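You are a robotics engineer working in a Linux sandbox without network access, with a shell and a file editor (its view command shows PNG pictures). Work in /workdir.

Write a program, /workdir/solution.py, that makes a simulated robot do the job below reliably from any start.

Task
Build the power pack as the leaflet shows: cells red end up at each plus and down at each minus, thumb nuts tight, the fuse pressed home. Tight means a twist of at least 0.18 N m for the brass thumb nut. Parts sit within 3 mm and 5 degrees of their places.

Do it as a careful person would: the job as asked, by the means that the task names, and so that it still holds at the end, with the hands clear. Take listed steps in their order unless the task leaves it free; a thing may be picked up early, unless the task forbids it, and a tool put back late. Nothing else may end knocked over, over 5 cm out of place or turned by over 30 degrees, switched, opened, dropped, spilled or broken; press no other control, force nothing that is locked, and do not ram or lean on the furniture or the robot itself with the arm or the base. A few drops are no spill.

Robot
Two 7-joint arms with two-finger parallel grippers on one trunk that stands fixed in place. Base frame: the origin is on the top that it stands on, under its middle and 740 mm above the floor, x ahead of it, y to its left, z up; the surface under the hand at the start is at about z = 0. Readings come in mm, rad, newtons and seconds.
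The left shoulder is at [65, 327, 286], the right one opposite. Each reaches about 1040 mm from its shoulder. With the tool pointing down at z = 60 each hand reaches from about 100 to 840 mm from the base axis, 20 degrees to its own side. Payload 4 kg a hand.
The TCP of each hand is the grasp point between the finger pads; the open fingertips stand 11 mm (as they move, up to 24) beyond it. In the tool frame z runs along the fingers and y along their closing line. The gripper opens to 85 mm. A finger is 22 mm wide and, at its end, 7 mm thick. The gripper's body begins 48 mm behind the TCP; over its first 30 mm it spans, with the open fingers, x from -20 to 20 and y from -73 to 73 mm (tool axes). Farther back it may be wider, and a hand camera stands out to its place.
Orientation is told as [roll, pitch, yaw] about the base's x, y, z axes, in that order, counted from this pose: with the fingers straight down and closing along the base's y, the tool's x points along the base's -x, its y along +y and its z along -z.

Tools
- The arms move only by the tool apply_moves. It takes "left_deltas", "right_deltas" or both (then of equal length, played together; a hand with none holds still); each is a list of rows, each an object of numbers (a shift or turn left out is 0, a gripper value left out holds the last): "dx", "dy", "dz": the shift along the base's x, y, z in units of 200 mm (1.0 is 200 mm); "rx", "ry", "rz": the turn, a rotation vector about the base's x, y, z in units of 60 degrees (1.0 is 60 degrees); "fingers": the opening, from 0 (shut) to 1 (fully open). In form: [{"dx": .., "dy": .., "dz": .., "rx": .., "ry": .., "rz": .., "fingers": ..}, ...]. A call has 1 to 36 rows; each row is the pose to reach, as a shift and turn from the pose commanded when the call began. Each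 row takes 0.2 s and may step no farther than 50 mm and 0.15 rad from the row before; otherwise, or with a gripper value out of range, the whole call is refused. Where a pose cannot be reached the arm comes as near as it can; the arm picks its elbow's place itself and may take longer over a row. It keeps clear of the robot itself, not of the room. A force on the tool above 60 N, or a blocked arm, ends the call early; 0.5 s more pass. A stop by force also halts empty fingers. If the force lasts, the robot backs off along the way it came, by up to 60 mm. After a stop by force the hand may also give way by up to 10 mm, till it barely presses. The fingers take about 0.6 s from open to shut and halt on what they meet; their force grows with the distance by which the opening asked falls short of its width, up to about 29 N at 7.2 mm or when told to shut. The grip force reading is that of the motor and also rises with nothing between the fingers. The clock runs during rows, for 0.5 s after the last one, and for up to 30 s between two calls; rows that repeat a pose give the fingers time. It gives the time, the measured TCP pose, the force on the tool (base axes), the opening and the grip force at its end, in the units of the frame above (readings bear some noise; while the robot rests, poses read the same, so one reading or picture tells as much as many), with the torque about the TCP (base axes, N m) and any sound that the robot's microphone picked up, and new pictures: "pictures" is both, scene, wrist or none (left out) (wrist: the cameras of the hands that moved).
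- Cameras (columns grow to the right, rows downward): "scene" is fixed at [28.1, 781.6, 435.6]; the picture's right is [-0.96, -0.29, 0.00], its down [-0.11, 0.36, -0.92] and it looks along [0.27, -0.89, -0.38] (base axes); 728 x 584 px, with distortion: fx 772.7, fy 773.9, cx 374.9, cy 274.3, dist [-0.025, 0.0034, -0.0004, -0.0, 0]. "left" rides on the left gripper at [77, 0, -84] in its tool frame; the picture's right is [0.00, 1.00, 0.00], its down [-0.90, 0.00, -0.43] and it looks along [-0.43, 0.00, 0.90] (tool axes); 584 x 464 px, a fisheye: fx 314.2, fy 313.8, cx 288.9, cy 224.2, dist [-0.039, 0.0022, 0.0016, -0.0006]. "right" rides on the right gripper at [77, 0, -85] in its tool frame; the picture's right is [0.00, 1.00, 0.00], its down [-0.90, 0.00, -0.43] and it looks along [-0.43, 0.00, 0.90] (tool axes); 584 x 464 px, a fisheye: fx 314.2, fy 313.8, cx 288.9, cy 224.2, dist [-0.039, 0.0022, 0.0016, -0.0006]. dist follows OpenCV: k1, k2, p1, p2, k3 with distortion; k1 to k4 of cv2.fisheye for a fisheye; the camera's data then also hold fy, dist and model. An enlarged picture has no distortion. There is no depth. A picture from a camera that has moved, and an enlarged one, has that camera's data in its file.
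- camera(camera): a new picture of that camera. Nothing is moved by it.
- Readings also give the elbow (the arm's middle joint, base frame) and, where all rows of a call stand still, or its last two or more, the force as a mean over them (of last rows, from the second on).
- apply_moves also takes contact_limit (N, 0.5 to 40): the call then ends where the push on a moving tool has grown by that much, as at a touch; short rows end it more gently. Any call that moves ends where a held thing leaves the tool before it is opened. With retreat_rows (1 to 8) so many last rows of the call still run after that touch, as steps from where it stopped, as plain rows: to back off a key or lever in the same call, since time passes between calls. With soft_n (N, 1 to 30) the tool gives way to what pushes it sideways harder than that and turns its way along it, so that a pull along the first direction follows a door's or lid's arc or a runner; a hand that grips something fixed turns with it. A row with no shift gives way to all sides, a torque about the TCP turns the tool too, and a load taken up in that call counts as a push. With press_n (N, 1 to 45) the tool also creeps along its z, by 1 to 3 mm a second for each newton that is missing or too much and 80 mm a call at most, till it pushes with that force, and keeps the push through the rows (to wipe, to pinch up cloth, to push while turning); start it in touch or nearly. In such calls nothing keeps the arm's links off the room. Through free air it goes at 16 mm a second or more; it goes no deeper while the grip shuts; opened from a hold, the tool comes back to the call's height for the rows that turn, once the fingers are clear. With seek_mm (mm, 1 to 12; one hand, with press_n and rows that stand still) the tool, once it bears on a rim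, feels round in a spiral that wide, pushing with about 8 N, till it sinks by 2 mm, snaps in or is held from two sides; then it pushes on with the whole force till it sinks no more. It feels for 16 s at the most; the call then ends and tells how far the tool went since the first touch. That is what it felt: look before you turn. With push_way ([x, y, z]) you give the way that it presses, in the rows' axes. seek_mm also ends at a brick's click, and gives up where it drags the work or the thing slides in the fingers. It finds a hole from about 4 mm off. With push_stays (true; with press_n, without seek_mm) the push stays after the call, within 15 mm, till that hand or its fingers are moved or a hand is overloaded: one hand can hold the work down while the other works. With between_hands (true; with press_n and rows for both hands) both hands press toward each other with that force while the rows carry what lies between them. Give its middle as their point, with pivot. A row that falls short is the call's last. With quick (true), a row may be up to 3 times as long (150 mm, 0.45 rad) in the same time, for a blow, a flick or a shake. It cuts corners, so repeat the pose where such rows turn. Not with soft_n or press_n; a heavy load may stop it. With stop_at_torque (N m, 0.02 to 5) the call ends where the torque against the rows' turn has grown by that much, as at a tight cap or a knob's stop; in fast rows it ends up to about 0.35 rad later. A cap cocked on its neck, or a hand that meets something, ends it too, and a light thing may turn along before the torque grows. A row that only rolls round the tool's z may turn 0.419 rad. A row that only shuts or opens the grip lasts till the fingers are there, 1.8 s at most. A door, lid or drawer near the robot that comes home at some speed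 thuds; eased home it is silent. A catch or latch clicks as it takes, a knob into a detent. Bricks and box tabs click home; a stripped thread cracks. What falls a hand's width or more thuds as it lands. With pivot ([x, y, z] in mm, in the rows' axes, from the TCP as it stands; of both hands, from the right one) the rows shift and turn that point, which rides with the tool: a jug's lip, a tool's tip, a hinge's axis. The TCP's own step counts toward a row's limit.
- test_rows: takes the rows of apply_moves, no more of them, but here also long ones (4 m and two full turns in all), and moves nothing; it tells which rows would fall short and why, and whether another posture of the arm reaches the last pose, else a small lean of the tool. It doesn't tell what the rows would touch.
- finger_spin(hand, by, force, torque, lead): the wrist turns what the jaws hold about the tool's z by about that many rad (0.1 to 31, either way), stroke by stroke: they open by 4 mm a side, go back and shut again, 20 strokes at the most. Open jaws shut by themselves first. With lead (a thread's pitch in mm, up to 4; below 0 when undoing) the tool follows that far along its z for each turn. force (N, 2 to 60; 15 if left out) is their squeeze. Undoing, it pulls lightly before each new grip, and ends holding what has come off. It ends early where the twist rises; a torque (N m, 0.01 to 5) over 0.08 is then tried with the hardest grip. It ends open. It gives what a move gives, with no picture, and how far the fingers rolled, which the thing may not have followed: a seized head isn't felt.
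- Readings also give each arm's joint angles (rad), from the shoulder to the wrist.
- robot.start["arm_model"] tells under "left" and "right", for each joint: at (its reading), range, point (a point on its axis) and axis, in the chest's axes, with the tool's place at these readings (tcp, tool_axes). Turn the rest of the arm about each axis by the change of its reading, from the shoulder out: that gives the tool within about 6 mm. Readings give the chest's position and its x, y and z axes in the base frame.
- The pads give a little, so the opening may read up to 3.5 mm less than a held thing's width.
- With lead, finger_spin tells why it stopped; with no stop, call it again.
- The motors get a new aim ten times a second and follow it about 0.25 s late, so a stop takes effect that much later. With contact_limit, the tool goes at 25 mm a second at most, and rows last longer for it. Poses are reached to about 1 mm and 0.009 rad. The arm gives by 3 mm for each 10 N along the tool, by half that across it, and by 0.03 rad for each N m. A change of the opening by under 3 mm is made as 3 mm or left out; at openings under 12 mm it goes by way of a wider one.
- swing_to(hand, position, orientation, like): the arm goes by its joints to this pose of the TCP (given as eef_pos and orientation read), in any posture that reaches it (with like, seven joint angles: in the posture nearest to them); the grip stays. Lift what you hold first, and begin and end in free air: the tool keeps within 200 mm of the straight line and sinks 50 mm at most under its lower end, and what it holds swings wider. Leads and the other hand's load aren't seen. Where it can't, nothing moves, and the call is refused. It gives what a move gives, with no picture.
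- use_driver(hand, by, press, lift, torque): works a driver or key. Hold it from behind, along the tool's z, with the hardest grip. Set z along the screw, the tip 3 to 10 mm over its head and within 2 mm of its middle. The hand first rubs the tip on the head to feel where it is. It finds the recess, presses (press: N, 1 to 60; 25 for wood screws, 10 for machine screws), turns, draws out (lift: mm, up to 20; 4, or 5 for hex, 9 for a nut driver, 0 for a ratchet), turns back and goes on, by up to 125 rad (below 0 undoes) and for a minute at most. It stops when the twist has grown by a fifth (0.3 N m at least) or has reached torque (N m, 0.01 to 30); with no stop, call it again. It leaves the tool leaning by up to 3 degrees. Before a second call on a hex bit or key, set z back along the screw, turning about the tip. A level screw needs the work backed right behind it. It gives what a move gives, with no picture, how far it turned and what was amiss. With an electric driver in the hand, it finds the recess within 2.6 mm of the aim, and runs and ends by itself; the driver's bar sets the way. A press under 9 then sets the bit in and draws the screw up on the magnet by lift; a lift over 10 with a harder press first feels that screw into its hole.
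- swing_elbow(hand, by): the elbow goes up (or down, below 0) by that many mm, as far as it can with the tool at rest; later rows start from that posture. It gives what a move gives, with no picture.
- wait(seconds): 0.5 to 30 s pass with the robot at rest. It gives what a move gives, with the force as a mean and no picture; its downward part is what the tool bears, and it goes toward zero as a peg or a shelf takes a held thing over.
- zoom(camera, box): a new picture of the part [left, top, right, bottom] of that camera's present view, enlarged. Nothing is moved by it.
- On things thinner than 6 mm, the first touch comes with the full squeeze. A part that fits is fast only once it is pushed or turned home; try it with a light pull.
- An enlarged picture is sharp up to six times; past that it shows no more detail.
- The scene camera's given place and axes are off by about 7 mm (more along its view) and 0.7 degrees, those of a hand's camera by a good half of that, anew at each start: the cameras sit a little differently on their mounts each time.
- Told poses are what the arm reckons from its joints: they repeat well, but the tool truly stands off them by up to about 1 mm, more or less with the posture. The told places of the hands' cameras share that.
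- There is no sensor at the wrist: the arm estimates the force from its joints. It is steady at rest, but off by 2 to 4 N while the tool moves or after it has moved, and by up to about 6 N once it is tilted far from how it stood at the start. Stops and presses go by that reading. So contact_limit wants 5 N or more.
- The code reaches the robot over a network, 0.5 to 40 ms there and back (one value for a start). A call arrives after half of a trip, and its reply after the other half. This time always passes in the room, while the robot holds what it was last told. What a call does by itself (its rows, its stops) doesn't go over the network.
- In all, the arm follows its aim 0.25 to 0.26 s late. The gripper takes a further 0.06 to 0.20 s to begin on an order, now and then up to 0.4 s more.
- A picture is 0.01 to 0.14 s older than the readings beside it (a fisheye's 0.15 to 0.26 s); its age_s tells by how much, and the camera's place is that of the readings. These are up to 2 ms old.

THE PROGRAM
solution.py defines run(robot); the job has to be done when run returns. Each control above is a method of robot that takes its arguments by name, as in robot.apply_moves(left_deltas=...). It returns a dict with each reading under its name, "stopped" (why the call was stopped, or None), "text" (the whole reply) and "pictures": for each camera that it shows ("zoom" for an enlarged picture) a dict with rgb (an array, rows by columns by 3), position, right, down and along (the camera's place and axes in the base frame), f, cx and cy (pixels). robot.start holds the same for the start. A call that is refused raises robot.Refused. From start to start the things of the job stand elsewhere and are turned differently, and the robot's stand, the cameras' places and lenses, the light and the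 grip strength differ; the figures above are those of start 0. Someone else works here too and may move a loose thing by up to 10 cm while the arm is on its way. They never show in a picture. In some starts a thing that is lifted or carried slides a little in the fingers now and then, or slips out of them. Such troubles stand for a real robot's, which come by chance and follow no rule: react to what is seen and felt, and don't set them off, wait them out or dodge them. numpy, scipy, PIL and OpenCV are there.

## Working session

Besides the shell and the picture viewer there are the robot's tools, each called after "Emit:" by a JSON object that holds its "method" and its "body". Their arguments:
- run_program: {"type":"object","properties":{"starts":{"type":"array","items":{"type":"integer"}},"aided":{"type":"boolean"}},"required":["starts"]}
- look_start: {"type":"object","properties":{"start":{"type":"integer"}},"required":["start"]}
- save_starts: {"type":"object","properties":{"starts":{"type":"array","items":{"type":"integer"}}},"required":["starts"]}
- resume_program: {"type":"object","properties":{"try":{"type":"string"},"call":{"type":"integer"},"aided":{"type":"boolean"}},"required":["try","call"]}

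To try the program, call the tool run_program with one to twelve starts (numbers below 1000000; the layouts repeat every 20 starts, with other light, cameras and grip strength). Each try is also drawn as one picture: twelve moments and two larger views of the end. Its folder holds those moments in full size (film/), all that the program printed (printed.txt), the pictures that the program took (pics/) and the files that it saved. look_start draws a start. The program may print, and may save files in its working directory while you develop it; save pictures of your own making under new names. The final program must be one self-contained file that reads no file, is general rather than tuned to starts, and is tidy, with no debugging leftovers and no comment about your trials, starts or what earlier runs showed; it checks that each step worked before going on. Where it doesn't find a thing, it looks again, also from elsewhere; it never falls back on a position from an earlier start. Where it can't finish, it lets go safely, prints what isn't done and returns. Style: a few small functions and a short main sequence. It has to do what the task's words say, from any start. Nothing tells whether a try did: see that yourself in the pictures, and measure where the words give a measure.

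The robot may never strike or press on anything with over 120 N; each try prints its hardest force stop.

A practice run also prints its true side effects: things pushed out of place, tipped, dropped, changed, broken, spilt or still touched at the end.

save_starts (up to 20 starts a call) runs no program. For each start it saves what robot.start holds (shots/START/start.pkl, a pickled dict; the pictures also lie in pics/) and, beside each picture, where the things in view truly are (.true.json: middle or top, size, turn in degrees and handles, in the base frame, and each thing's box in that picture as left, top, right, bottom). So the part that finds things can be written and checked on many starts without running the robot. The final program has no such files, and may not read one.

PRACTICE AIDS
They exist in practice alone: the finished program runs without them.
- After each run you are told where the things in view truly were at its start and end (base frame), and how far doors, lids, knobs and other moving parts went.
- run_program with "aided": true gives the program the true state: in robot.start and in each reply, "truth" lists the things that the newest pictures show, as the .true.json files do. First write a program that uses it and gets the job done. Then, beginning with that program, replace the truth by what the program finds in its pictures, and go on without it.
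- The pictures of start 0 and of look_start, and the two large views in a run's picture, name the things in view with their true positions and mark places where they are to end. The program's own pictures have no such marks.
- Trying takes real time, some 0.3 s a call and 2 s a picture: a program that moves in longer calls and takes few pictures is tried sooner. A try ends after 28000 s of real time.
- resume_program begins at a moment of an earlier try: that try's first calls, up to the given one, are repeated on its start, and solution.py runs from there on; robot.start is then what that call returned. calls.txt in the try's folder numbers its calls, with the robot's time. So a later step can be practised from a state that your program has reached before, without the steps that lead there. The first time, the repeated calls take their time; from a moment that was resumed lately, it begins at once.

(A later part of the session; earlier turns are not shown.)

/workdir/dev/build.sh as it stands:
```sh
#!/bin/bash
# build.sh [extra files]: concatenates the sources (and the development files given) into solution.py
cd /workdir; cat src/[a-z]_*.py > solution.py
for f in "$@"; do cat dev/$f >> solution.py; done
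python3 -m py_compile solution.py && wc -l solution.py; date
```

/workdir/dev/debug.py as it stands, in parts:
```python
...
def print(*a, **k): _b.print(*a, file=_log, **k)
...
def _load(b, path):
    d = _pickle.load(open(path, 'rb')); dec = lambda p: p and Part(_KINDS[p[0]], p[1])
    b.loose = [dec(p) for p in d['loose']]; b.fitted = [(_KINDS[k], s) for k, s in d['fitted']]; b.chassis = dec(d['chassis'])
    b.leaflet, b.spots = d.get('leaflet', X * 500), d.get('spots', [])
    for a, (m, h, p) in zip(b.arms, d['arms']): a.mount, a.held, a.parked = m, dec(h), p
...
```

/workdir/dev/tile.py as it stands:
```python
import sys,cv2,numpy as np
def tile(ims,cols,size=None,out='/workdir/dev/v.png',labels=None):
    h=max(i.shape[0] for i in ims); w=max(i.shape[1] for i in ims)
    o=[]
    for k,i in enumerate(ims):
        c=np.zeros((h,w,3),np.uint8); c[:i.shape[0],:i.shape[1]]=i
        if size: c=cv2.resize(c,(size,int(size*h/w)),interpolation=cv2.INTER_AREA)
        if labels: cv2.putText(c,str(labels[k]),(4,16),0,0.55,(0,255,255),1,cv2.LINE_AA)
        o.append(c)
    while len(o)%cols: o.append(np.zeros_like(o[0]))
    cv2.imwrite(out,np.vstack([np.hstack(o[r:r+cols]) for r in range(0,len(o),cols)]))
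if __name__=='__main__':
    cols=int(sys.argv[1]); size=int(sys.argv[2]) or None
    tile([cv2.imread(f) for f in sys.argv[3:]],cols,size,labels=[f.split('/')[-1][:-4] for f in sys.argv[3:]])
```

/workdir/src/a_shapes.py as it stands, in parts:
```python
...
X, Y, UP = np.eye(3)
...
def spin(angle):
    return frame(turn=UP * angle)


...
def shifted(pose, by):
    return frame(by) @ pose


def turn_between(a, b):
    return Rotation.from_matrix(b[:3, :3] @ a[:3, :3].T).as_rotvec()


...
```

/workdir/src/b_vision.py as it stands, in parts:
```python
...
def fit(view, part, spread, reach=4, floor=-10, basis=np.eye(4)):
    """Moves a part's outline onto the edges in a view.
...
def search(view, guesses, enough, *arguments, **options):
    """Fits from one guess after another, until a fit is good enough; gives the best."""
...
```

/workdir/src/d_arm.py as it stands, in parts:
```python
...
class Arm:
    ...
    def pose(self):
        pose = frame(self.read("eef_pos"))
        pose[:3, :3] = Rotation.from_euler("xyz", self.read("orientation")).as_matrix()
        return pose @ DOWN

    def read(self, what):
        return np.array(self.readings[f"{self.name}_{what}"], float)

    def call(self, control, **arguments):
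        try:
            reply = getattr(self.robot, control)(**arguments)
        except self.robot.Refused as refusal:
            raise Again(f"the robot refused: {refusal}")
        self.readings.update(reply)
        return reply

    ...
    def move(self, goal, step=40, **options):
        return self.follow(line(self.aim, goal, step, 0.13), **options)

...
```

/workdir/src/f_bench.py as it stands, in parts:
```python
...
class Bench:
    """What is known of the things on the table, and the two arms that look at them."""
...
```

```bash
cd /workdir; awk '/^STEP 11/,/^STEP 12/' runs/024_start28/log.txt | cut -c1-190 | grep -v "zoom\|camer" | head -70
```

```text
STEP 11 install contact plate real 337
SAVED step11 at call 316
  PLAN contact plate [ 434. -268.   24.] 1 ('right', np.float64(0.95), 'lean', 10, 10) 0.3s
  #318 384.3 r apply n5  p[ 433.8 -250.3  131. ] o[ 0.1 10.  89.9] F[-0.1  1.4 -1.2] M[-0.21  0.12 -0.11] w22.4/0.1
  fit155 contact plate s=0.94 at[ 431.96 -266.34   24.51] d[-0.04 -0.34  0.51] turn[-0.  -0.   0.1] z[-0.  0.  1.]
  fit156 contact plate s=0.94 at[ 431.96 -266.34   24.02] d[ 0.01 -0.1   0.  ] turn[ 0. -0.  0.] z[-0. -0.  1.]
  fit157 contact plate s=0.94 at[ 431.97 -266.33   24.52] d[0.   0.01 0.01] turn[-0.  -0.1 -0. ] z[-0.  0.  1.]
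  PLAN contact plate [ 431.96 -266.34   24.02] 1 ('right', np.float64(0.71), 'lean', 10, 10) 0.7s
  #321 387.3 r apply n1  p[ 433.7 -249.8  130.9] o[ 0.1 10.  90. ] F[ 0.1  1.4 -1.1] M[-0.2   0.15 -0.09] w68.4/0.1
  #322 388.3 r apply n2  p[ 432.1 -247.9  131. ] o[ 0.1 10.  90.4] F[ 0.9  1.6 -1.2] M[-0.15  0.07 -0.24] w68.4/0.1
  #323 389.6 r apply n3  p[ 432.  -261.8   52.1] o[ 0.1  9.9 90.4] F[0.6 2.  0.1] M[-0.21  0.09 -0.04] w68.4/0.0
  #324 390.6 r apply n2 {'contact_limit': 7} p[ 431.6 -264.7   39.2] o[ 0.1 10.  90.4] F[1.6 0.5 0.3] M[-0.01  0.25  0.01] w68.4/0.0
  FEEL left -0.1
  #325 392.2 r apply n1  p[ 431.6 -264.7   39.4] o[ 0.1 10.  90.4] F[1.4 0.4 0.4] M[-0.04  0.19 -0.01] w56.0/37.4
  #326 393.3 r apply n3  p[ 431.4 -264.2   64.6] o[ 0.  10.  90.4] F[-0.4  0.  -1. ] M[ 0.09 -0.03 -0.26] w56.0/37.2
  #327 394.8 r apply n5  p[ 431.3 -263.9  135.8] o[ 0.  10.  90.4] F[ 0.9 -0.4 -0.2] M[ 0.02  0.12 -0.24] w56.0/37.6
  fit158 contact plate s=0.93 at[ 432.96 -265.84  121.41] d[ 0.48 -1.65 -0.93] turn[-0.1 -0.5 -0.1] z[-0.   -0.01  1.  ]
  #329 397.1 r apply n8  p[366.2 -22.3 143.5] o[  0.1  10.4 111.3] F[ 0.  -0.1 -1.4] M[ 0.07 -0.11 -0.02] w56.0/37.2
  #330 398.4 r apply n2  p[296.9 -49.6 144. ] o[ -0.1  10.4 111.3] F[ 0.8 -0.1  0.5] M[ 0.16  0.18 -0.1 ] w56.0/37.4
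  fit159 chassis s=0.98 at[366.8  -24.92   0.36] d[-2.44 -0.54 -0.01] turn[-0.1  0.   0. ] z[0. 0. 1.]
  #332 399.5 r apply n2  p[367.6 -23.2 143.4] o[  0.1  10.4 111.2] F[-0.9  0.1 -3.1] M[-0.1  -0.16  0.03] w56.0/37.6
  fit160 contact plate s=0.94 at[369.48 -24.85 128.91] d[0.16 0.46 0.14] turn[ 0.   0.3 -0.1] z[0. 0. 1.]
  #334 400.3 r apply n1  p[364.5 -22.9 111.5] o[  0.1  10.4 111.3] F[-0.8  1.1 -0.5] M[-0.08 -0.12  0.17] w56.0/37.9
  #335 401.4 r apply n3 {'contact_limit': 8} p[365.3 -22.1 108.6] o[  0.1  10.4 111.3] F[-0.4  0.6  0.6] M[-0.08  0.04  0.06] w56.0/38.1 stopped in row 2 (right hand): the force on the tool 
  #336 402.4 r apply n3 {'contact_limit': 8} p[365.1 -22.3 108.6] o[  0.1  10.4 111.3] F[-1.1  0.9  0.9] M[-0.14 -0.13 -0.03] w56.0/38.0 stopped in row 2 (right hand): the force on the tool 
  FEEL left 18.5
Trouble: the contact plate does not go in.
  #337 403.1 l apply n1  p[164.9 599.8 329.8] o[   0.2    0.1 -108.7] F[ 0.9 -0.2  0.5] M[-0.02  0.14 -0.12] w27.6/0.0
  #338 404.2 l apply n1  p[165.  599.8 329.8] o[   0.2    0.1 -108.7] F[ 0.9 -0.2  0.4] M[-0.01  0.13 -0.12] w85.2/0.1
  #339 405.2 r apply n2  p[364.4 -22.9 135.6] o[  0.1  10.4 111.3] F[ 2.3  0.  -1.1] M[-0.06  0.3  -0.3 ] w56.0/37.3
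  #340 410.5 r apply n24  p[289.6  -0.7 269.9] o[  0.1   0.  -90.5] F[ 2.5 -1.  -1.4] M[0.14 0.44 0.01] w56.0/37.5
  fit161 chassis s=0.86 at[369.31 -22.97   1.07] d[2.52 1.95 0.71] turn[ 0.3 -0.1  0.1] z[-0. -0.  1.]
  #343 416.0 r apply n24  p[367.1 -21.8 143.2] o[  0.3  10.4 111.7] F[-0.1  0.7 -0.6] M[-0.17  0.07 -0.09] w56.0/37.0
  #344 416.9 r apply n2  p[296.8 -49.  144.1] o[ -0.2  10.4 111.6] F[ 1.3  1.  -0.3] M[-0.08  0.16 -0.17] w56.0/37.4
  fit162 chassis s=0.99 at[366.54 -24.94   0.76] d[-2.78 -1.97 -0.31] turn[-0.4  0.3 -0.1] z[0. 0. 1.]
  #346 418.1 r apply n2  p[367.3 -21.6 143.1] o[  0.   10.2 111.6] F[-0.9 -0.2 -1.6] M[-0.1  -0.11 -0.05] w56.0/37.1
  fit163 contact plate s=0.95 at[369.07 -23.64 128.6 ] d[0.36 0.29 0.08] turn[ 0.  -0.5  0. ] z[ 0.   -0.01  1.  ]
  #348 418.9 r apply n1  p[365.1 -22.8 111.4] o[  0.6  10.7 111.7] F[-0.5  1.2 -1.3] M[-0.15 -0.03  0.06] w56.0/37.5
  #349 420.0 r apply n3 {'contact_limit': 8} p[365.6 -22.4 108.4] o[  0.4  11.  111.9] F[-0.4  2.8 -1.7] M[-0.22 -0.45  0.1 ] w56.0/37.4 stopped in row 2 (right hand): the force on the tool 
  #350 421.2 r apply n3 {'contact_limit': 8} p[365.5 -22.1 104.3] o[  0.   10.9 111.4] F[-0.2  1.1 -2. ] M[-0.09 -0.32 -0.02] w56.0/37.8 stopped in row 3 (right hand): the force on the tool 
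  FEEL left 13.8
Trouble: the contact plate does not go in.
  #351 421.9 l apply n1  p[165.  599.8 329.8] o[   0.2    0.1 -108.7] F[ 0.9 -0.3  0.5] M[-0.01  0.12 -0.11] w85.2/0.0
  #352 422.6 l apply n1  p[165.  599.8 329.7] o[   0.2    0.1 -108.7] F[ 0.9 -0.3  0.4] M[ 0.    0.11 -0.1 ] w85.2/0.1
  #353 423.8 r apply n3  p[365.  -22.8 136. ] o[  0.2  10.8 111.2] F[-0.9 -0.9 -4.3] M[ 0.06 -0.12 -0.1 ] w56.0/37.7
  #354 429.1 r apply n24  p[289.4   0.  269.3] o[  0.6  -0.1 -90.8] F[-1.9  0.2 -1.3] M[ 0.01 -0.29 -0.12] w56.0/37.6
  fit164 chassis s=0.97 at[368.25 -23.83   0.52] d[ 1.72  1.11 -0.24] turn[ 0.4 -0.3 -0.8] z[-0. -0.  1.]
  #357 434.6 r apply n24  p[365.8 -22.7 143.5] o[  0.3  10.5 110.3] F[ 1.5 -0.3 -3.3] M[-0.12  0.21 -0.06] w56.0/37.8
  #358 435.5 r apply n2  p[295.  -49.2 143.5] o[  0.2  10.4 110.4] F[ 0.   1.8 -1.4] M[-0.15 -0.02 -0.03] w56.0/37.9
  #359 436.2 r apply n1  p[296.8 -48.  143. ] o[  0.3  10.5 110.4] F[ 0.3  0.8 -1.9] M[-0.13  0.02  0.02] w56.0/37.9
  fit165 chassis s=1.00 at[369.27 -24.02   0.78] d[ 1.02 -0.19  0.27] turn[ 0.  -0.   0.1] z[-0. -0.  1.]
  #361 437.2 r apply n2  p[367.3 -21.  142.9] o[  0.5  10.5 110.4] F[ 0.3  0.1 -1.1] M[-0.15 -0.05 -0.04] w56.0/37.8
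  #362 438.0 r apply n1  p[365.8 -21.8 143.9] o[ -0.1  11.1 110.3] F[-0.1  0.1 -1.5] M[-0.14 -0.04 -0.09] w56.0/37.6
  fit166 contact plate s=0.97 at[367.83 -23.95 129.15] d[-0.11 -0.23  0.28] turn[ 0.2 -5.  -0.1] z[ 0.02 -0.08  1.  ]
  #364 438.8 r apply n1  p[366.6 -21.  112.7] o[  0.   16.  110.7] F[ 0.5  2.2 -0.4] M[-0.3   0.14 -0.02] w56.0/37.7
  #365 440.1 r apply n3 {'contact_limit': 8} p[366.  -21.2  92.1] o[  0.   15.6 110.8] F[-1.8  1.   3.6] M[-0.01 -0.17  0.15] w56.0/37.6
  FEEL left 1.5
  #366 441.1 r apply n1  p[366.2 -21.2  90.9] o[  0.   15.6 110.3] F[-1.2  2.3  1. ] M[-0.22 -0.17  0.  ] w65.2/0.0
  #367 442.0 r apply n2  p[364.3 -15.9 112.3] o[  0.   15.5 110.3] F[-0.3  0.4 -0.3] M[-0.02 -0.09 -0.26] w65.2/0.1
  #368 442.9 r apply n2  p[364.6 -15.5 136.4] o[  0.   15.5 110.3] F[-0.4  1.6  0. ] M[-0.25 -0.03 -0.22] w65.2/0.0
  fit167 contact plate s=0.90 at[368.78 -24.05  78.57] d[-0.35  0.1   0.98] turn[-0.   0.3 -0. ] z[ 0. -0.  1.]
  fit168 contact plate s=0.79 at[369.03 -24.71  78.57] d[ 0.25 -0.66 -0.  ] turn[0.9 0.8 0.1] z[ 0.02 -0.02  1.  ]
  SEATED contact plate True
STEP 12 install thumb nut real 380
```

```bash
cd /workdir; awk '/^STEP 16/,0' runs/024_start28/log.txt | cut -c1-170 | grep  "PLAN\|fit\|Trouble\|FEEL\|test_rows\|stopp" | head -60
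```

```text
  PLAN fuse [ 210.   -260.     12.35] 2 None 0.0s
  PLAN fuse [ 210.   -260.     12.35] 16 ('left', np.float64(0.55), 'lean', 0, 0) 0.5s
  fit200 fuse s=0.83 at[ 207.04 -258.32   12.83] d[ 1.04 -0.32  0.48] turn[-0.  -0.  -7.2] z[-0.61  0.79 -0.  ]
  fit201 fuse s=0.83 at[ 206.93 -258.16   12.35] d[-0.01  0.01  0.  ] turn[-0. -0.  0.] z[-0.61  0.79 -0.  ]
  fit202 fuse s=0.83 at[ 207.03 -258.31   12.82] d[-0.01  0.02 -0.01] turn[-2.  -1.7 -0.1] z[-0.61  0.79 -0.05]
  fit203 fuse s=0.55 at[ 209.17 -260.06   27.43] d[ 1.17 -0.06 -0.17] turn[-0.   0.  -7.2] z[0. 0. 1.]
  fit204 fuse s=0.53 at[ 209.22 -260.12   27.6 ] d[0.01 0.   0.  ] turn[-0.   0.  -0.1] z[0. 0. 1.]
  fit205 fuse s=0.64 at[ 208.47 -259.57   26.19] d[-0.7   0.49 -1.24] turn[0.2 2.8 0.8] z[ 0.05 -0.    1.  ]
  fit206 fuse s=0.66 at[ 208.44 -259.52   26.06] d[ 0.44  0.48 -1.54] turn[ 0.1  2.9 -6.3] z[ 0.05 -0.    1.  ]
  PLAN fuse [ 206.93 -258.16   12.35] 2 None 0.1s
  PLAN fuse [ 206.93 -258.16   12.35] 16 ('left', np.float64(0.37), 'lean', 0, 0) 0.6s
  FEEL left -0.5
  fit207 fuse s=0.80 at[ 207.86 -257.03  115.52] d[-0.19 -1.22 -0.87] turn[-0.1  0.9  0. ] z[-0.61  0.79 -0.02]
  #568 1130.9 l apply n3 {'contact_limit': 6} p[200.9 -81.2  25.2] o[ -0.2  -0.8 179.9] F[ 0.7 -0.6  1.8] M[0.09 0.09 0.02] w29.6/37.3 stopped in row 3 (left hand): the f
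  #569 1131.9 l apply n1 {'contact_limit': 6} p[200.9 -81.2  25.2] o[ -0.2  -0.8 179.9] F[0.5 0.2 1.2] M[-0.09  0.07  0.02] w29.6/37.5 stopped in row 1 (left hand): the f
  FEEL left 5.0
  PLAN fuse [200.03 -79.92   5.33] 2 None 0.1s
  PLAN fuse [200.03 -79.92   5.33] 10 None 0.1s
Trouble: no fuse is within reach.
  fit208 contact plate s=0.91 at[366.05 -17.54  77.15] d[-0.04 -0.33 -0.23] turn[-0.1  0.2  0. ] z[0. 0. 1.]
  test_rows left left hand would fall short: row 3, 4, 5, 6, 12, 13, 14, 15, 16, 17, 18 (row 3: the arm would meet the robot's body; short by 19.0 mm and 0.052 rad; anoth
  test_rows left left hand would fall short: row 10, 11, 12, 13, 14, 15, 16, 17, 18, 19, 20, 21, 22, 23, 24, 25, 33 (row 10: the arm would meet the robot's body; short by
  PLAN fuse [207.5  -85.    12.35] 2 None 5.1s
  PLAN fuse [207.5  -85.    12.35] 16 ('left', np.float64(0.72), 'lean', 0, 0) 0.5s
  fit209 fuse s=0.81 at[202.66 -79.84   5.61] d[-0.84  1.16 -6.74] turn[ 0. -0. -1.] z[-1.    0.02 -0.  ]
  fit210 fuse s=0.83 at[202.15 -79.82   4.35] d[-0.05 -0.01  0.  ] turn[ 0.  -0.  -0.1] z[-1.    0.02 -0.  ]
  fit211 fuse s=0.83 at[202.53 -79.82   5.34] d[-0.13  0.02 -0.27] turn[ 0.2 -2.8 -0.1] z[-1.    0.02 -0.05]
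  fit212 fuse s=0.45 at[208.58 -82.16  27.39] d[ 1.08 -1.16 -0.21] turn[ 0.   0.  -0.9] z[ 0. -0.  1.]
  fit213 fuse s=0.43 at[208.67 -82.18  27.6 ] d[ 0.01 -0.02  0.  ] turn[ 0. -0.  0.] z[ 0. -0.  1.]
  fit214 fuse s=0.60 at[208.71 -81.53  27.46] d[0.14 0.63 0.07] turn[ 4.8 -0.7 -2. ] z[-0.01 -0.08  1.  ]
  fit215 fuse s=0.63 at[208.55 -81.51  27.17] d[ 1.05 -0.51 -0.43] turn[ 4.8 -0.4 -2.9] z[-0.01 -0.08  1.  ]
  PLAN fuse [202.15 -79.82   4.35] 2 None 0.1s
  PLAN fuse [202.15 -79.82   4.35] 16 ('left', np.float64(0.36), 'lean', 0, 0) 0.7s
  FEEL left -0.8
  fit216 fuse s=0.50 at[201.3  -79.7  113.54] d[-0.85 -0.29  0.21] turn[ 0.1 -2.1 -0.2] z[-1.    0.02  0.04]
  fit217 fuse s=0.10 at[209.92 -80.3  112.26] d[1.78 0.18 1.47] turn[ 0.  -0.9 -0.1] z[-1.    0.02  0.01]
  fit218 fuse s=0.05 at[204.43 -80.25 107.99] d[-0.7   0.22  0.55] turn[-0.  -0.3  0. ] z[-1.    0.02  0.01]
  fit219 fuse s=0.50 at[197.4  -80.27 108.99] d[-1.73  0.35 -0.42] turn[ 0.1 -1.8 -0.1] z[-1.    0.02  0.03]
  fit220 fuse s=0.39 at[196.26 -79.82 114.66] d[ 0.1  -0.08 -0.89] turn[ 0.1 -0.2 -0.1] z[-1.    0.02  0.  ]
  fit221 fuse s=0.43 at[198.17 -79.58 117.68] d[-0.99 -0.36  1.28] turn[ 0.1 -1.5 -0.1] z[-1.    0.02  0.03]
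  fit222 fuse s=0.43 at[202.77 -79.84 115.68] d[-2.38 -0.16  3.27] turn[ 0.1  2.1 -0.1] z[-1.    0.02 -0.04]
  #609 1206.3 l apply n3 {'contact_limit': 6} p[ 300.4 -240.6   33. ] o[  0.2   2.1 135.1] F[ 0.7 -0.5  1.8] M[-0.01  0.12  0.05] w29.2/37.6 stopped in row 3 (left hand):
  #610 1207.4 l apply n2 {'contact_limit': 6} p[ 300.5 -241.3   32.9] o[  0.2   2.1 135.1] F[0.3 0.6 2.2] M[-0.12  0.07  0.  ] w29.2/38.1 stopped in row 2 (left hand): th
  FEEL left 12.0
  PLAN fuse [ 300.45 -240.96   12.31] 2 ('left', np.float64(14.76), 'lean', 42, 48) 0.3s
  fit223 fuse s=0.47 at[ 300.12 -236.61   27.12] d[-0.33  2.35 -0.38] turn[-0.   0.  -0.2] z[0. 0. 1.]
  fit224 fuse s=0.45 at[ 300.01 -236.44   27.6 ] d[0.02 0.05 0.  ] turn[-0.  0. -0.] z[0. 0. 1.]
  fit225 fuse s=0.64 at[ 299.92 -237.29   26.6 ] d[-0.2  -0.69 -0.52] turn[-3.6  2.3 -1.6] z[0.04 0.06 1.  ]
  fit226 fuse s=0.63 at[ 299.89 -237.25   26.67] d[-0.56  1.71 -0.83] turn[-3.5  2.4 -1.8] z[0.04 0.06 1.  ]
  fit227 fuse s=0.55 at[ 302.66 -241.24   13.54] d[ 0.21 -0.28  1.29] turn[ 0.  -0.  -0.1] z[-0.71  0.71 -0.  ]
  fit228 fuse s=0.54 at[ 302.91 -241.48   12.35] d[-0.05  0.05  0.  ] turn[ 0. -0. -0.] z[-0.71  0.71 -0.  ]
  fit229 fuse s=0.56 at[ 302.67 -241.24   13.56] d[ 0.01 -0.    0.03] turn[0.8 0.6 0. ] z[-0.71  0.71  0.02]
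  fit230 fuse s=0.56 at[ 302.68 -241.25   13.53] d[ 0.23 -0.29  1.28] turn[ 0.7  0.6 -0.1] z[-0.71  0.71  0.02]
Trouble: the fuse is not where it was.
  fit231 contact plate s=0.90 at[366.3  -17.53  77.16] d[0.26 0.01 0.01] turn[-0.  0. -0.] z[0. 0. 1.]
  PLAN fuse [ 302.5  -240.     12.35] 2 ('left', np.float64(15.6), 'lean', 42, 48) 2.8s
  fit232 fuse s=0.47 at[ 298.38 -238.35   27.38] d[-2.12 -0.35 -0.22] turn[ 0. -0. -0.] z[-0. -0.  1.]
  fit233 fuse s=0.45 at[ 298.31 -238.3    27.6 ] d[-0.02 -0.01  0.  ] turn[ 0. -0. -0.] z[-0. -0.  1.]
  fit234 fuse s=0.65 at[ 298.9  -238.02   27.11] d[ 0.52  0.33 -0.27] turn[ 2.9 -3.2  1.6] z[-0.05 -0.05  1.  ]
  fit235 fuse s=0.63 at[ 300.26 -236.81   27.02] d[-0.24  1.19 -0.58] turn[-3.9  3.  -2. ] z[0.05 0.07 1.  ]
```

```bash
cd /workdir; grep -h "MOUNT" runs/024_start28/log.txt; awk '/^STEP 0/,/^STEP 1 /' runs/024_start28/log.txt | grep "fit" | cut -c1-120; python3 - <<'EOF'
import re
L=open('/workdir/runs/024_start28/log.txt').read().split('\n')
o=None;out=[]
for i,l in enumerate(L):
    m=re.search(r' ([lr]) (apply|zoom) .*p\[(.*?)\] o\[(.*?)\].* w([\d.]+)/([\d.]+)',l)
    if m: o=m
    if l.startswith('STEP 12'): break
    if l.startswith('  fit') and o and i>60:
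        f=re.search(r'fit(\d+) (.*) s=([\d.]+) at\[(.*?)\] d\[(.*?)\] turn\[(.*?)\]',l)
        z=float(f[4].split()[2])
        if f[2]=='chassis' or (z>100 and float(f[3])>.7): print(o[1],f[1],f[2][:6],f[3],'at',' '.join(f[4].split()),'| d',' '.join(f[5].split()),'| yaw',o[4].split()[2])
EOF
```

```text
  MOUNT [-0.01 -0.2   1.5 ] [7.33 1.32 0.62] 0.01
  MOUNT [0.34 2.25 2.32] [6.84 2.49 0.88] 0.16
  MOUNT [0.01 2.49 2.32] [ 6.8   3.78 -0.53] 0.2
  MOUNT [0.02 2.3  2.29] [5.84 3.52 0.04] 0.21
  MOUNT [ 0.01  0.95 -5.97] [-2.34 -1.25 -0.61] 0.02
  MOUNT [-0.    7.55 -3.34] [-2.7  -0.54 -0.24] 0.34
  MOUNT [-0.15  7.9  -3.57] [-2.22  0.91 -1.63] 0.49
  MOUNT [-0.26  8.24 -3.81] [-1.8   0.96 -0.16] 0.74
  fit1 chassis s=0.99 at[369.08 -22.39   1.65] d[-3.07  4.04  1.65] turn[ 0.4 -0.2  1.2] z[-0.   -0.01  1.  ]
  fit2 chassis s=0.99 at[366.81 -22.42   1.94] d[-2.26 -0.02  0.29] turn[-0.4 -0.2 -0. ] z[-0.01 -0.    1.  ]
  fit3 chassis s=0.98 at[368.35 -23.77  -0.61] d[ 1.54 -1.35 -2.55] turn[-0.1  0.5 -0.1] z[0. 0. 1.]
  fit4 chassis s=0.98 at[368.31 -21.04  -0.3 ] d[-0.04  2.73  0.31] turn[ 0.1 -0.   0. ] z[ 0. -0.  1.]
  fit5 chassis s=0.99 at[368.1  -20.81   0.02] d[-0.22  0.23  0.32] turn[ 0.1 -0.1  0.1] z[-0. -0.  1.]
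  fit6 chassis s=0.99 at[369.48 -16.96  -6.7 ] d[ 1.38  3.85 -6.71] turn[ 0.1 -0.   0.1] z[-0.   -0.01  1.  ]
  fit7 chassis s=0.36 at[372.23 -17.82  -5.95] d[ 2.75 -0.86  0.75] turn[-0.1  0.1 -0.1] z[ 0. -0.  1.]
  fit8 chassis s=0.25 at[379.44 -15.03  -6.26] d[0.96 1.93 0.44] turn[-0.3  0.  -0.1] z[-0.  0.  1.]
  fit9 chassis s=0.36 at[372.23 -17.82  -5.95] d[-1.75 -8.65  0.75] turn[-0.1  0.1 -0.1] z[ 0. -0.  1.]
  fit10 chassis s=0.22 at[368.2   -8.51  -9.24] d[ 3.23  0.65 -2.54] turn[-0.1 -0.1 -0.1] z[-0. -0.  1.]
  fit11 chassis s=0.99 at[362.92 -21.46  -6.05] d[ 2.45 -4.5   0.64] turn[-0.2  0.2 -0.1] z[ 0. -0.  1.]
  fit12 chassis s=0.41 at[363.42 -18.74  -0.86] d[0.5  2.72 5.19] turn[-0.  -0.2  0.2] z[-0. -0.  1.]
  fit13 chassis s=1.00 at[369.09 -16.53  -0.9 ] d[-2.83  4.93  5.15] turn[-0.1 -0.1  0.2] z[-0. -0.  1.]
  fit14 chassis s=0.97 at[369.05 -23.55  -1.02] d[-0.05 -7.02 -0.12] turn[0.2 0.2 0. ] z[ 0. -0.  1.]
  fit15 chassis s=0.98 at[368.82 -24.04  -1.42] d[-0.23 -0.5  -0.4 ] turn[-0.  -0.  -0.1] z[ 0. -0.  1.]
l 23 cell 0.94 at 352.17 298.94 143.58 | d 0.06 0.51 -0.79 | yaw 65.4
l 24 chassi 0.99 at 367.89 -20.62 -0.1 | d -0.93 3.42 1.32 | yaw 66.7
l 25 cell 0.92 at 338.86 4.32 150.03 | d 0.16 -0.26 0.39 | yaw 66.7
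l 26 chassi 0.97 at 367.94 -20.93 0.49 | d 0.05 -0.31 0.59 | yaw 66.6
r 35 cell 0.91 at 226.13 274.06 143.31 | d 0.98 -1.1 -0.1 | yaw 119.6
r 36 chassi 0.97 at 369.92 -23.88 0.12 | d 1.98 -2.95 -0.36 | yaw 171.
r 37 cell 0.83 at 370.4 18.78 150.32 | d 0.03 1.46 0.09 | yaw 171.
r 38 chassi 0.89 at 368.81 -23.4 0.8 | d -1.1 0.48 0.68 | yaw 171.
r 47 cell 0.77 at 408.38 229.07 142.46 | d -0.62 0.25 -0.36 | yaw 167.1
r 48 chassi 0.97 at 369.14 -24.02 -0.48 | d 0.33 -0.62 -1.28 | yaw 171.4
r 49 cell 0.97 at 356.04 -42.25 149.85 | d -0.38 0.07 0.21 | yaw 171.4
r 50 chassi 0.97 at 368.94 -23.7 0.94 | d -0.2 0.32 1.43 | yaw 171.4
r 59 cell 0.94 at 358.49 225.73 142.68 | d 0.43 0.5 0.22 | yaw -177.5
r 60 chassi 0.97 at 369.11 -23.6 -0.24 | d 0.17 0.1 -1.18 | yaw 171.3
r 61 cell 0.77 at 390.44 -28.98 150.56 | d 0.15 -0.21 -0.28 | yaw 171.3
r 62 chassi 0.90 at 368.68 -24.27 0.22 | d -0.42 -0.67 0.46 | yaw 171.3
r 78 cell 0.78 at 309.36 221.68 143.13 | d 0.68 -1.19 -0.32 | yaw 117.8
r 79 chassi 0.98 at 369.56 -23.66 0.02 | d 0.88 0.61 -0.2 | yaw 110.7
r 80 cell 0.74 at 346.91 -20.06 150.77 | d -0.01 -0.19 -0.54 | yaw 110.7
r 81 cell 0.74 at 346.95 -20.14 150.92 | d -5.92 -0.19 -0.69 | yaw 110.7
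r 82 cell 0.73 at 346.86 -19.94 150.53 | d -3.13 -0.18 -5.5 | yaw 110.7
r 83 cell 0.74 at 346.8 -19.8 150.23 | d 2.71 -0.18 -5.2 | yaw 110.7
r 84 cell 0.73 at 346.87 -19.96 150.57 | d 5.88 -0.18 -0.34 | yaw 110.7
r 85 cell 0.74 at 346.95 -20.14 150.93 | d 3.08 -0.19 4.5 | yaw 110.7
r 86 cell 0.74 at 347. -20.25 151.14 | d -2.79 -0.2 4.29 | yaw 110.7
r 87 chassi 0.99 at 368.14 -22.78 0.55 | d -1.43 0.88 0.53 | yaw 110.8
r 96 cell 0.86 at 404.14 299.3 142.06 | d 1.05 -0.79 -0.34 | yaw 106.
r 97 chassi 0.98 at 369.48 -23.46 0.1 | d 1.34 -0.68 -0.45 | yaw -68.4
r 98 cell 0.77 at 382.88 -6.07 150.17 | d -2.24 2.2 -0.35 | yaw -68.4
r 99 chassi 0.96 at 369.12 -23.58 2.2 | d -0.36 -0.12 2.11 | yaw -68.3
r 108 cell 0.83 at 259.38 217.4 142.91 | d 0.76 0.5 -0.71 | yaw -58.9
r 109 chassi 0.99 at 368.82 -23.47 -0.02 | d -0.29 0.11 -2.22 | yaw -68.8
r 110 cell 0.81 at 364.96 -65.15 149.44 | d -0.09 0.31 0.18 | yaw -68.8
r 111 chassi 0.98 at 368.89 -23.67 0.36 | d 0.07 -0.21 0.38 | yaw -68.7
r 120 cell 0.86 at 304.53 292.15 144.35 | d 0.35 0.12 -0.54 | yaw -55.5
r 121 chassi 0.96 at 368.99 -23.68 -0.08 | d 0.09 -0.01 -0.44 | yaw 110.9
r 122 cell 0.75 at 402.55 -53.64 151.39 | d 2.74 -1.78 -0.04 | yaw 110.9
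r 123 chassi 0.96 at 368.88 -23.74 0.6 | d -0.11 -0.05 0.68 | yaw 110.9
r 132 spacer 0.86 at 337.98 -215.93 145.71 | d -0.15 -1.19 -0.95 | yaw 92.2
r 133 chassi 0.99 at 369.53 -23.87 0.39 | d 0.65 -0.14 -0.21 | yaw 111.
r 141 chassi 0.99 at 369.48 -23.57 0.7 | d -0.05 0.3 0.31 | yaw 111.
r 150 spacer 0.98 at 338.14 -317.27 144.21 | d -0.05 -0.01 0.26 | yaw 134.3
r 151 chassi 0.96 at 369.31 -23.89 -0.31 | d -0.17 -0.32 -1.01 | yaw 111.1
r 152 spacer 0.86 at 395.17 -86.15 151.94 | d 0.02 -0.84 0.36 | yaw 111.1
r 153 chassi 0.97 at 369.24 -24.38 0.37 | d -0.07 -0.49 0.68 | yaw 111.
r 158 contac 0.93 at 432.96 -265.84 121.41 | d 0.48 -1.65 -0.93 | yaw 90.4
r 159 chassi 0.98 at 366.8 -24.92 0.36 | d -2.44 -0.54 -0.01 | yaw 111.3
r 160 contac 0.94 at 369.48 -24.85 128.91 | d 0.16 0.46 0.14 | yaw 111.2
r 161 chassi 0.86 at 369.31 -22.97 1.07 | d 2.52 1.95 0.71 | yaw -90.5
r 162 chassi 0.99 at 366.54 -24.94 0.76 | d -2.78 -1.97 -0.31 | yaw 111.6
r 163 contac 0.95 at 369.07 -23.64 128.6 | d 0.36 0.29 0.08 | yaw 111.6
r 164 chassi 0.97 at 368.25 -23.83 0.52 | d 1.72 1.11 -0.24 | yaw -90.8
r 165 chassi 1.00 at 369.27 -24.02 0.78 | d 1.02 -0.19 0.27 | yaw 110.4
r 166 contac 0.97 at 367.83 -23.95 129.15 | d -0.11 -0.23 0.28 | yaw 110.3
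```

```bash
cd /workdir/runs/024_start28; ls fit*.jpg | tail -1; grep "fit.* fuse" log.txt | tail -n 42 | head -22 | cut -c1-110; cd /workdir; python3 dev/tile.py 3 560 runs/024_start28/fit{201,207,216,227,234,245}.jpg
```

```text
fit298.jpg
  fit225 fuse s=0.64 at[ 299.92 -237.29   26.6 ] d[-0.2  -0.69 -0.52] turn[-3.6  2.3 -1.6] z[0.04 0.06 1.  ]
  fit226 fuse s=0.63 at[ 299.89 -237.25   26.67] d[-0.56  1.71 -0.83] turn[-3.5  2.4 -1.8] z[0.04 0.06 1.  ]
  fit227 fuse s=0.55 at[ 302.66 -241.24   13.54] d[ 0.21 -0.28  1.29] turn[ 0.  -0.  -0.1] z[-0.71  0.71 -0.  
  fit228 fuse s=0.54 at[ 302.91 -241.48   12.35] d[-0.05  0.05  0.  ] turn[ 0. -0. -0.] z[-0.71  0.71 -0.  ]
  fit229 fuse s=0.56 at[ 302.67 -241.24   13.56] d[ 0.01 -0.    0.03] turn[0.8 0.6 0. ] z[-0.71  0.71  0.02]
  fit230 fuse s=0.56 at[ 302.68 -241.25   13.53] d[ 0.23 -0.29  1.28] turn[ 0.7  0.6 -0.1] z[-0.71  0.71  0.02
  fit232 fuse s=0.47 at[ 298.38 -238.35   27.38] d[-2.12 -0.35 -0.22] turn[ 0. -0. -0.] z[-0. -0.  1.]
  fit233 fuse s=0.45 at[ 298.31 -238.3    27.6 ] d[-0.02 -0.01  0.  ] turn[ 0. -0. -0.] z[-0. -0.  1.]
  fit234 fuse s=0.65 at[ 298.9  -238.02   27.11] d[ 0.52  0.33 -0.27] turn[ 2.9 -3.2  1.6] z[-0.05 -0.05  1.  
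  fit235 fuse s=0.63 at[ 300.26 -236.81   27.02] d[-0.24  1.19 -0.58] turn[-3.9  3.  -2. ] z[0.05 0.07 1.  ]
  fit236 fuse s=0.90 at[ 300.72 -238.64   13.24] d[-1.78  1.36  0.89] turn[ 0.   0.  -0.1] z[-0.71  0.71  0.  
  fit237 fuse s=0.92 at[ 300.93 -238.85   12.35] d[ 0.01 -0.    0.  ] turn[-0.  -0.  -0.1] z[-0.71  0.71 -0.  
  fit238 fuse s=0.90 at[ 300.71 -238.63   13.28] d[-0.01  0.01  0.04] turn[0.1 0.1 0. ] z[-0.71  0.71  0.  ]
  fit239 fuse s=0.76 at[ 302.5  -238.09  115.16] d[ 1.23 -1.25 -0.15] turn[-0.1 -0.2  0.2] z[-0.7   0.71  0.01
  fit247 fuse s=0.42 at[367.03 -16.45 137.37] d[-0.2  -0.1   0.81] turn[-0.1  3.1  0.1] z[0.05 0.01 1.  ]
  fit248 fuse s=0.07 at[362.71 -17.8  132.63] d[ 0.36 -0.17  0.59] turn[-0.   0.2  0. ] z[ 0. -0.  1.]
  fit249 fuse s=0.41 at[367.82 -16.24 137.28] d[-3.67 -0.11 -3.72] turn[-0.2  2.8  0.3] z[0.05 0.   1.  ]
  fit250 fuse s=0.40 at[370.83 -15.2  136.86] d[ 0.52  0.03 -1.07] turn[-0.2 -1.2  0.3] z[-0.02 -0.02  1.  ]
  fit251 fuse s=0.17 at[370.82 -15.2  141.98] d[-0.29  0.03  0.71] turn[ 0.  -0.1 -0. ] z[-0. -0.  1.]
  fit252 fuse s=0.21 at[364.47 -17.2  143.14] d[ 0.28 -0.09  0.17] turn[ 0.  -1.4 -0. ] z[-0.02 -0.01  1.  ]
  fit253 fuse s=0.41 at[364.42 -17.16 138.02] d[-1.88 -0.03  3.55] turn[-0.1 -0.5  0.1] z[-0.01 -0.01  1.  ]
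  fit262 fuse s=0.41 at[367.07 -17.06 137.93] d[-0.61  0.12  0.82] turn[-0.1  2.6  0.1] z[0.04 0.01 1.  ]
```

View /workdir/dev/v.png

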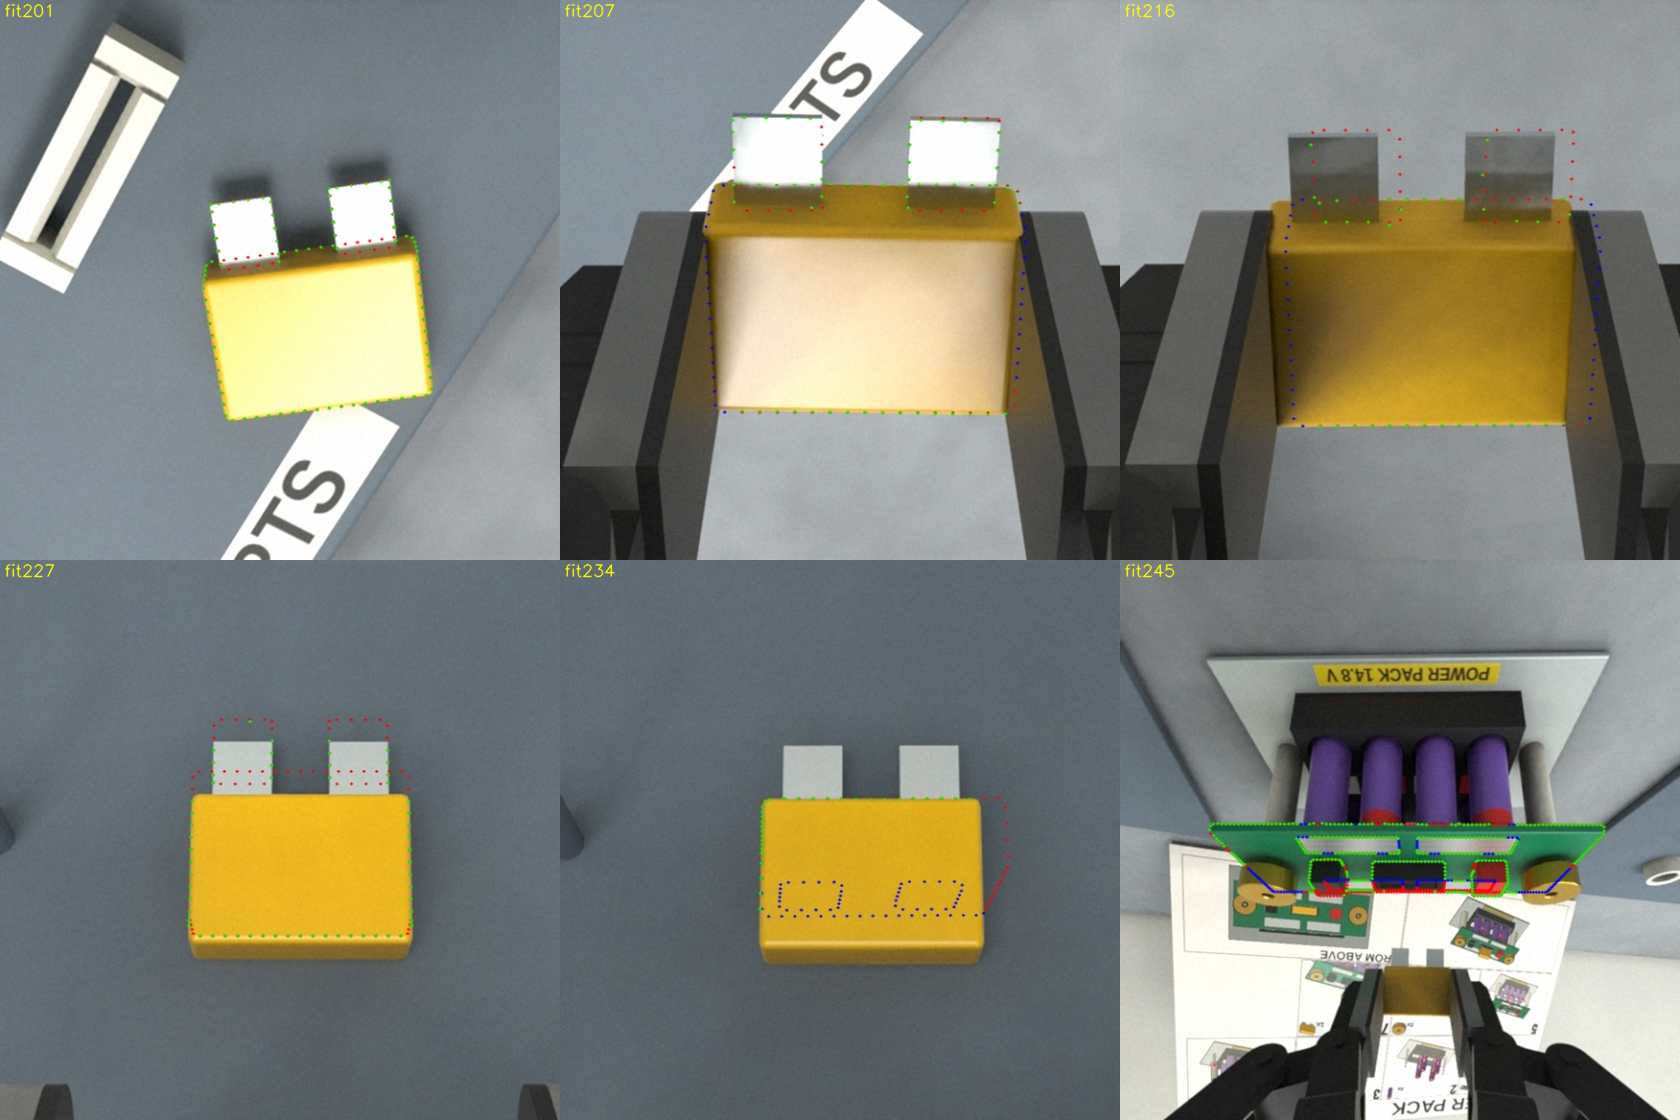

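```bash
cd /workdir; grep "SAVED" runs/024_start28/log.txt | tail -7; tail -2 runs/024_start28/calls.txt; grep -c test_rows runs/024_start28/calls.txt; grep -A3 "^STEP 16" runs/024_start28/log.txt | cut -c1-100; grep -B2 "^STEP 16" runs/024_start28/log.txt | cut -c1-80;  grep "#55[0-9] " runs/024_start28/log.txt | cut -c1-40; sed -n '548,556p' runs/024_start28/calls.txt; sed -n '315,318p' runs/024_start28/calls.txt; grep "#31[4-8] " runs/024_start28/log.txt | cut -c1-40
```

```text
SAVED step10 at call 293
SAVED step11 at call 316
SAVED step12 at call 370
SAVED step13 at call 394
SAVED step14 at call 463
SAVED step15 at call 486
SAVED step16 at call 554
686 1335.1 s apply_moves
687 1336.4 s apply_moves
76
STEP 16 install fuse real 799
SAVED step16 at call 554
  PLAN fuse [ 210.   -260.     12.35] 2 None 0.0s
  PLAN fuse [ 210.   -260.     12.35] 16 ('left', np.float64(0.55), 'lean', 0, 0) 0.5s
  fit199 thumb nut s=0.88 at[386.08 -82.33  86.97] d[ 0.7  0.1 -0. ] turn[-0.2 -
  SEATED thumb nut True
STEP 16 install fuse real 799
  #550 1098.9 l apply n4  p[385.3 -83.3 
  #551 1110.2 l finge n0 {'by': 1.346396
  #552 1111.7 l apply n5  p[385.9 -83.9 
  #556 1115.2 l apply n8  p[ 210.1 -260.
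  #559 1118.0 l apply n1  p[ 210.3 -260.
548 1085.1 s apply_moves
549 1097.6 s finger_spin
550 1098.9 s apply_moves
551 1110.2 s finger_spin
552 1111.7 s apply_moves
553 1111.7 s zoom
554 1111.8 s zoom
555 1113.1 s test_rows
556 1115.2 s apply_moves
315 382.5 s zoom
316 382.6 s zoom
317 382.8 s test_rows
318 384.3 s apply_moves
  #314 382.4 r apply n3  p[394.2 -93.1 1
  #318 384.3 r apply n5  p[ 433.8 -250.3
```

```bash
cd /workdir; cat > dev/exp7.py <<'EOF'
def run(robot):
    b = Bench(robot); _load(b, '/workdir/runs/024_start28/step16.pkl')
    arm = b.arms[0]
    start = shifted(arm.aim, UP * 30); arm.move(start)
    for step, by in ((40, (75, 0, 0)), (40, (0, 0, 0)), (40, (0, 75, 0)), (40, (0, 0, 0)), (20, (75, 0, 0)), (20, (0, 0, 0)), (40, (0, 0, 70)), (40, (0, 0, 0)), (12, (0, 0, 50))):
        goal = shifted(start, by); arm.move(goal, step); out = [arm.pose[:3, 3] - goal[:3, 3]]
        for k in range(2):
            arm.call('wait', seconds=0.5); out.append(arm.pose[:3, 3] - goal[:3, 3])
        print('SETTLE', step, by, *[o.round(1) for o in out])
    for a in (1, 0):
        goal = start @ spin(a); arm.move(goal); out = [np.r_[arm.pose[:3, 3] - goal[:3, 3], np.degrees(turn_between(goal, arm.pose))]]
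        for k in range(2):
            arm.call('wait', seconds=0.5); out.append(np.r_[arm.pose[:3, 3] - goal[:3, 3], np.degrees(turn_between(goal, arm.pose))])
        print('SETTLE', a, *[o.round(1) for o in out])
EOF
dev/build.sh debug.py exp7.py
```

```text
1267 solution.py
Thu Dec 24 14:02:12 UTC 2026
```

Emit:
{"method": "resume_program", "body": {"try": "024_start28", "call": 554, "aided": true}}

```text
start 28: the program ran to its end; ended at 1149 s after 36 calls; force stops 0; side effects: none; picture: runs/025_start28/film.png
truly, at the start (base frame, mm): power pack chassis middle [367.0, -23.0, 45.0], turned -69.0 degrees; pack cell middle [224.0, 274.0, 41.0], turned 28.0 degrees; pack cell middle [258.0, 218.0, 41.0], turned -85.0 degrees; pack cell middle [302.0, 292.0, 41.0], turned -85.0 degrees; pack cell middle [307.0, 222.0, 41.0], turned -85.0 degrees; pack cell middle [352.0, 296.0, 41.0], turned -85.0 degrees; pack cell middle [357.0, 226.0, 41.0], turned -85.0 degrees; pack cell middle [402.0, 300.0, 41.0], turned -85.0 degrees; pack cell middle [407.0, 230.0, 41.0], turned -85.0 degrees; contact plate middle [430.0, -266.0, 28.0], turned -90.0 degrees; spacer tube middle [335.0, -216.0, 42.0], turned -90.0 degrees; spacer tube middle [335.0, -316.0, 42.0], turned -90.0 degrees; brass thumb nut middle [228.0, -156.0, 16.0], turned -133.0 degrees; brass thumb nut middle [236.0, -316.0, 16.0], turned -100.0 degrees; yellow fuse middle [210.0, -264.0, 13.0], turned -142.0 degrees; pack cells board middle [330.0, 259.0, 12.0], turned -85.0 degrees
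truly, at the end (base frame, mm): power pack chassis middle [366.0, -19.0, 45.0], turned -73.0 degrees; pack cell middle [373.0, 22.0, 40.0], turned 75.0 degrees; pack cell middle [360.0, -60.0, 40.0], turned -99.0 degrees; pack cell middle [395.0, -50.0, 40.0], turned 77.0 degrees; pack cell middle [345.0, -13.0, 40.0], turned -96.0 degrees; pack cell middle [338.0, 11.0, 40.0], turned -89.0 degrees; pack cell middle [387.0, -25.0, 40.0], turned -101.0 degrees; pack cell middle [380.0, -1.0, 40.0], turned 96.0 degrees; pack cell middle [353.0, -36.0, 40.0], turned -84.0 degrees; contact plate middle [366.0, -19.0, 81.0], turned -73.0 degrees; spacer tube middle [386.0, -84.0, 38.0], turned -116.0 degrees; brass thumb nut middle [386.0, -84.0, 84.0], turned -177.0 degrees; brass thumb nut middle [346.0, 46.0, 84.0], turned -96.0 degrees; yellow fuse middle [210.0, -264.0, 13.0], turned -142.0 degrees; power pack leaflet middle [602.0, 20.0, 133.0], turned -90.0 degrees; pack parts board middle [335.0, -266.0, 14.0], turned -90.0 degrees
```

```bash
cd /workdir; grep SETTLE runs/025*/log.txt
```

```text
SETTLE 40 (75, 0, 0) [ 0.5 -0.2 -0.5] [ 0.1  0.1 -0.3] [ 0.   0.1 -0.4]
SETTLE 40 (0, 0, 0) [ 0.2  0.4 -0.4] [ 0.2  0.4 -0.5] [ 0.2  0.4 -0.5]
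SETTLE 40 (0, 75, 0) [ 0.2 -0.5  0.1] [ 0.3 -0.4  0.1] [ 0.4 -0.4  0.1]
SETTLE 40 (0, 0, 0) [ 0.5 -0.2 -0.5] [ 0.4  0.2 -0.3] [ 0.4  0.2 -0.3]
SETTLE 20 (75, 0, 0) [0.4 0.3 0.1] [0.4 0.4 0. ] [0.4 0.4 0. ]
SETTLE 20 (0, 0, 0) [-0.2 -0.5  0.1] [ 0.3 -0.3 -0.3] [ 0.3 -0.3 -0.3]
SETTLE 40 (0, 0, 70) [-0.4 -0.2  0.1] [-0.2 -0.3 -0.3] [-0.2 -0.3 -0.2]
SETTLE 40 (0, 0, 0) [ 0.3  0.4 -0.2] [0.2 0.4 0.2] [0.2 0.5 0. ]
SETTLE 12 (0, 0, 50) [-0.3 -0.2  0.6] [-0.1 -0.1  0.1] [-0.1 -0.1  0.2]
SETTLE 1 [ 0.4 -0.4 -0.6  0.1  0.1 -0.4] [ 0.2 -0.6 -0.3  0.1  0.1 -0.2] [ 0.2 -0.5 -0.3  0.1  0.1 -0.2]
SETTLE 0 [ 0.4 -0.2  0.1 -0.1  0.1 -0.1] [ 0.5  0.   0.1 -0.1  0.1 -0.3] [ 0.5  0.   0.  -0.1  0.1 -0.3]
```

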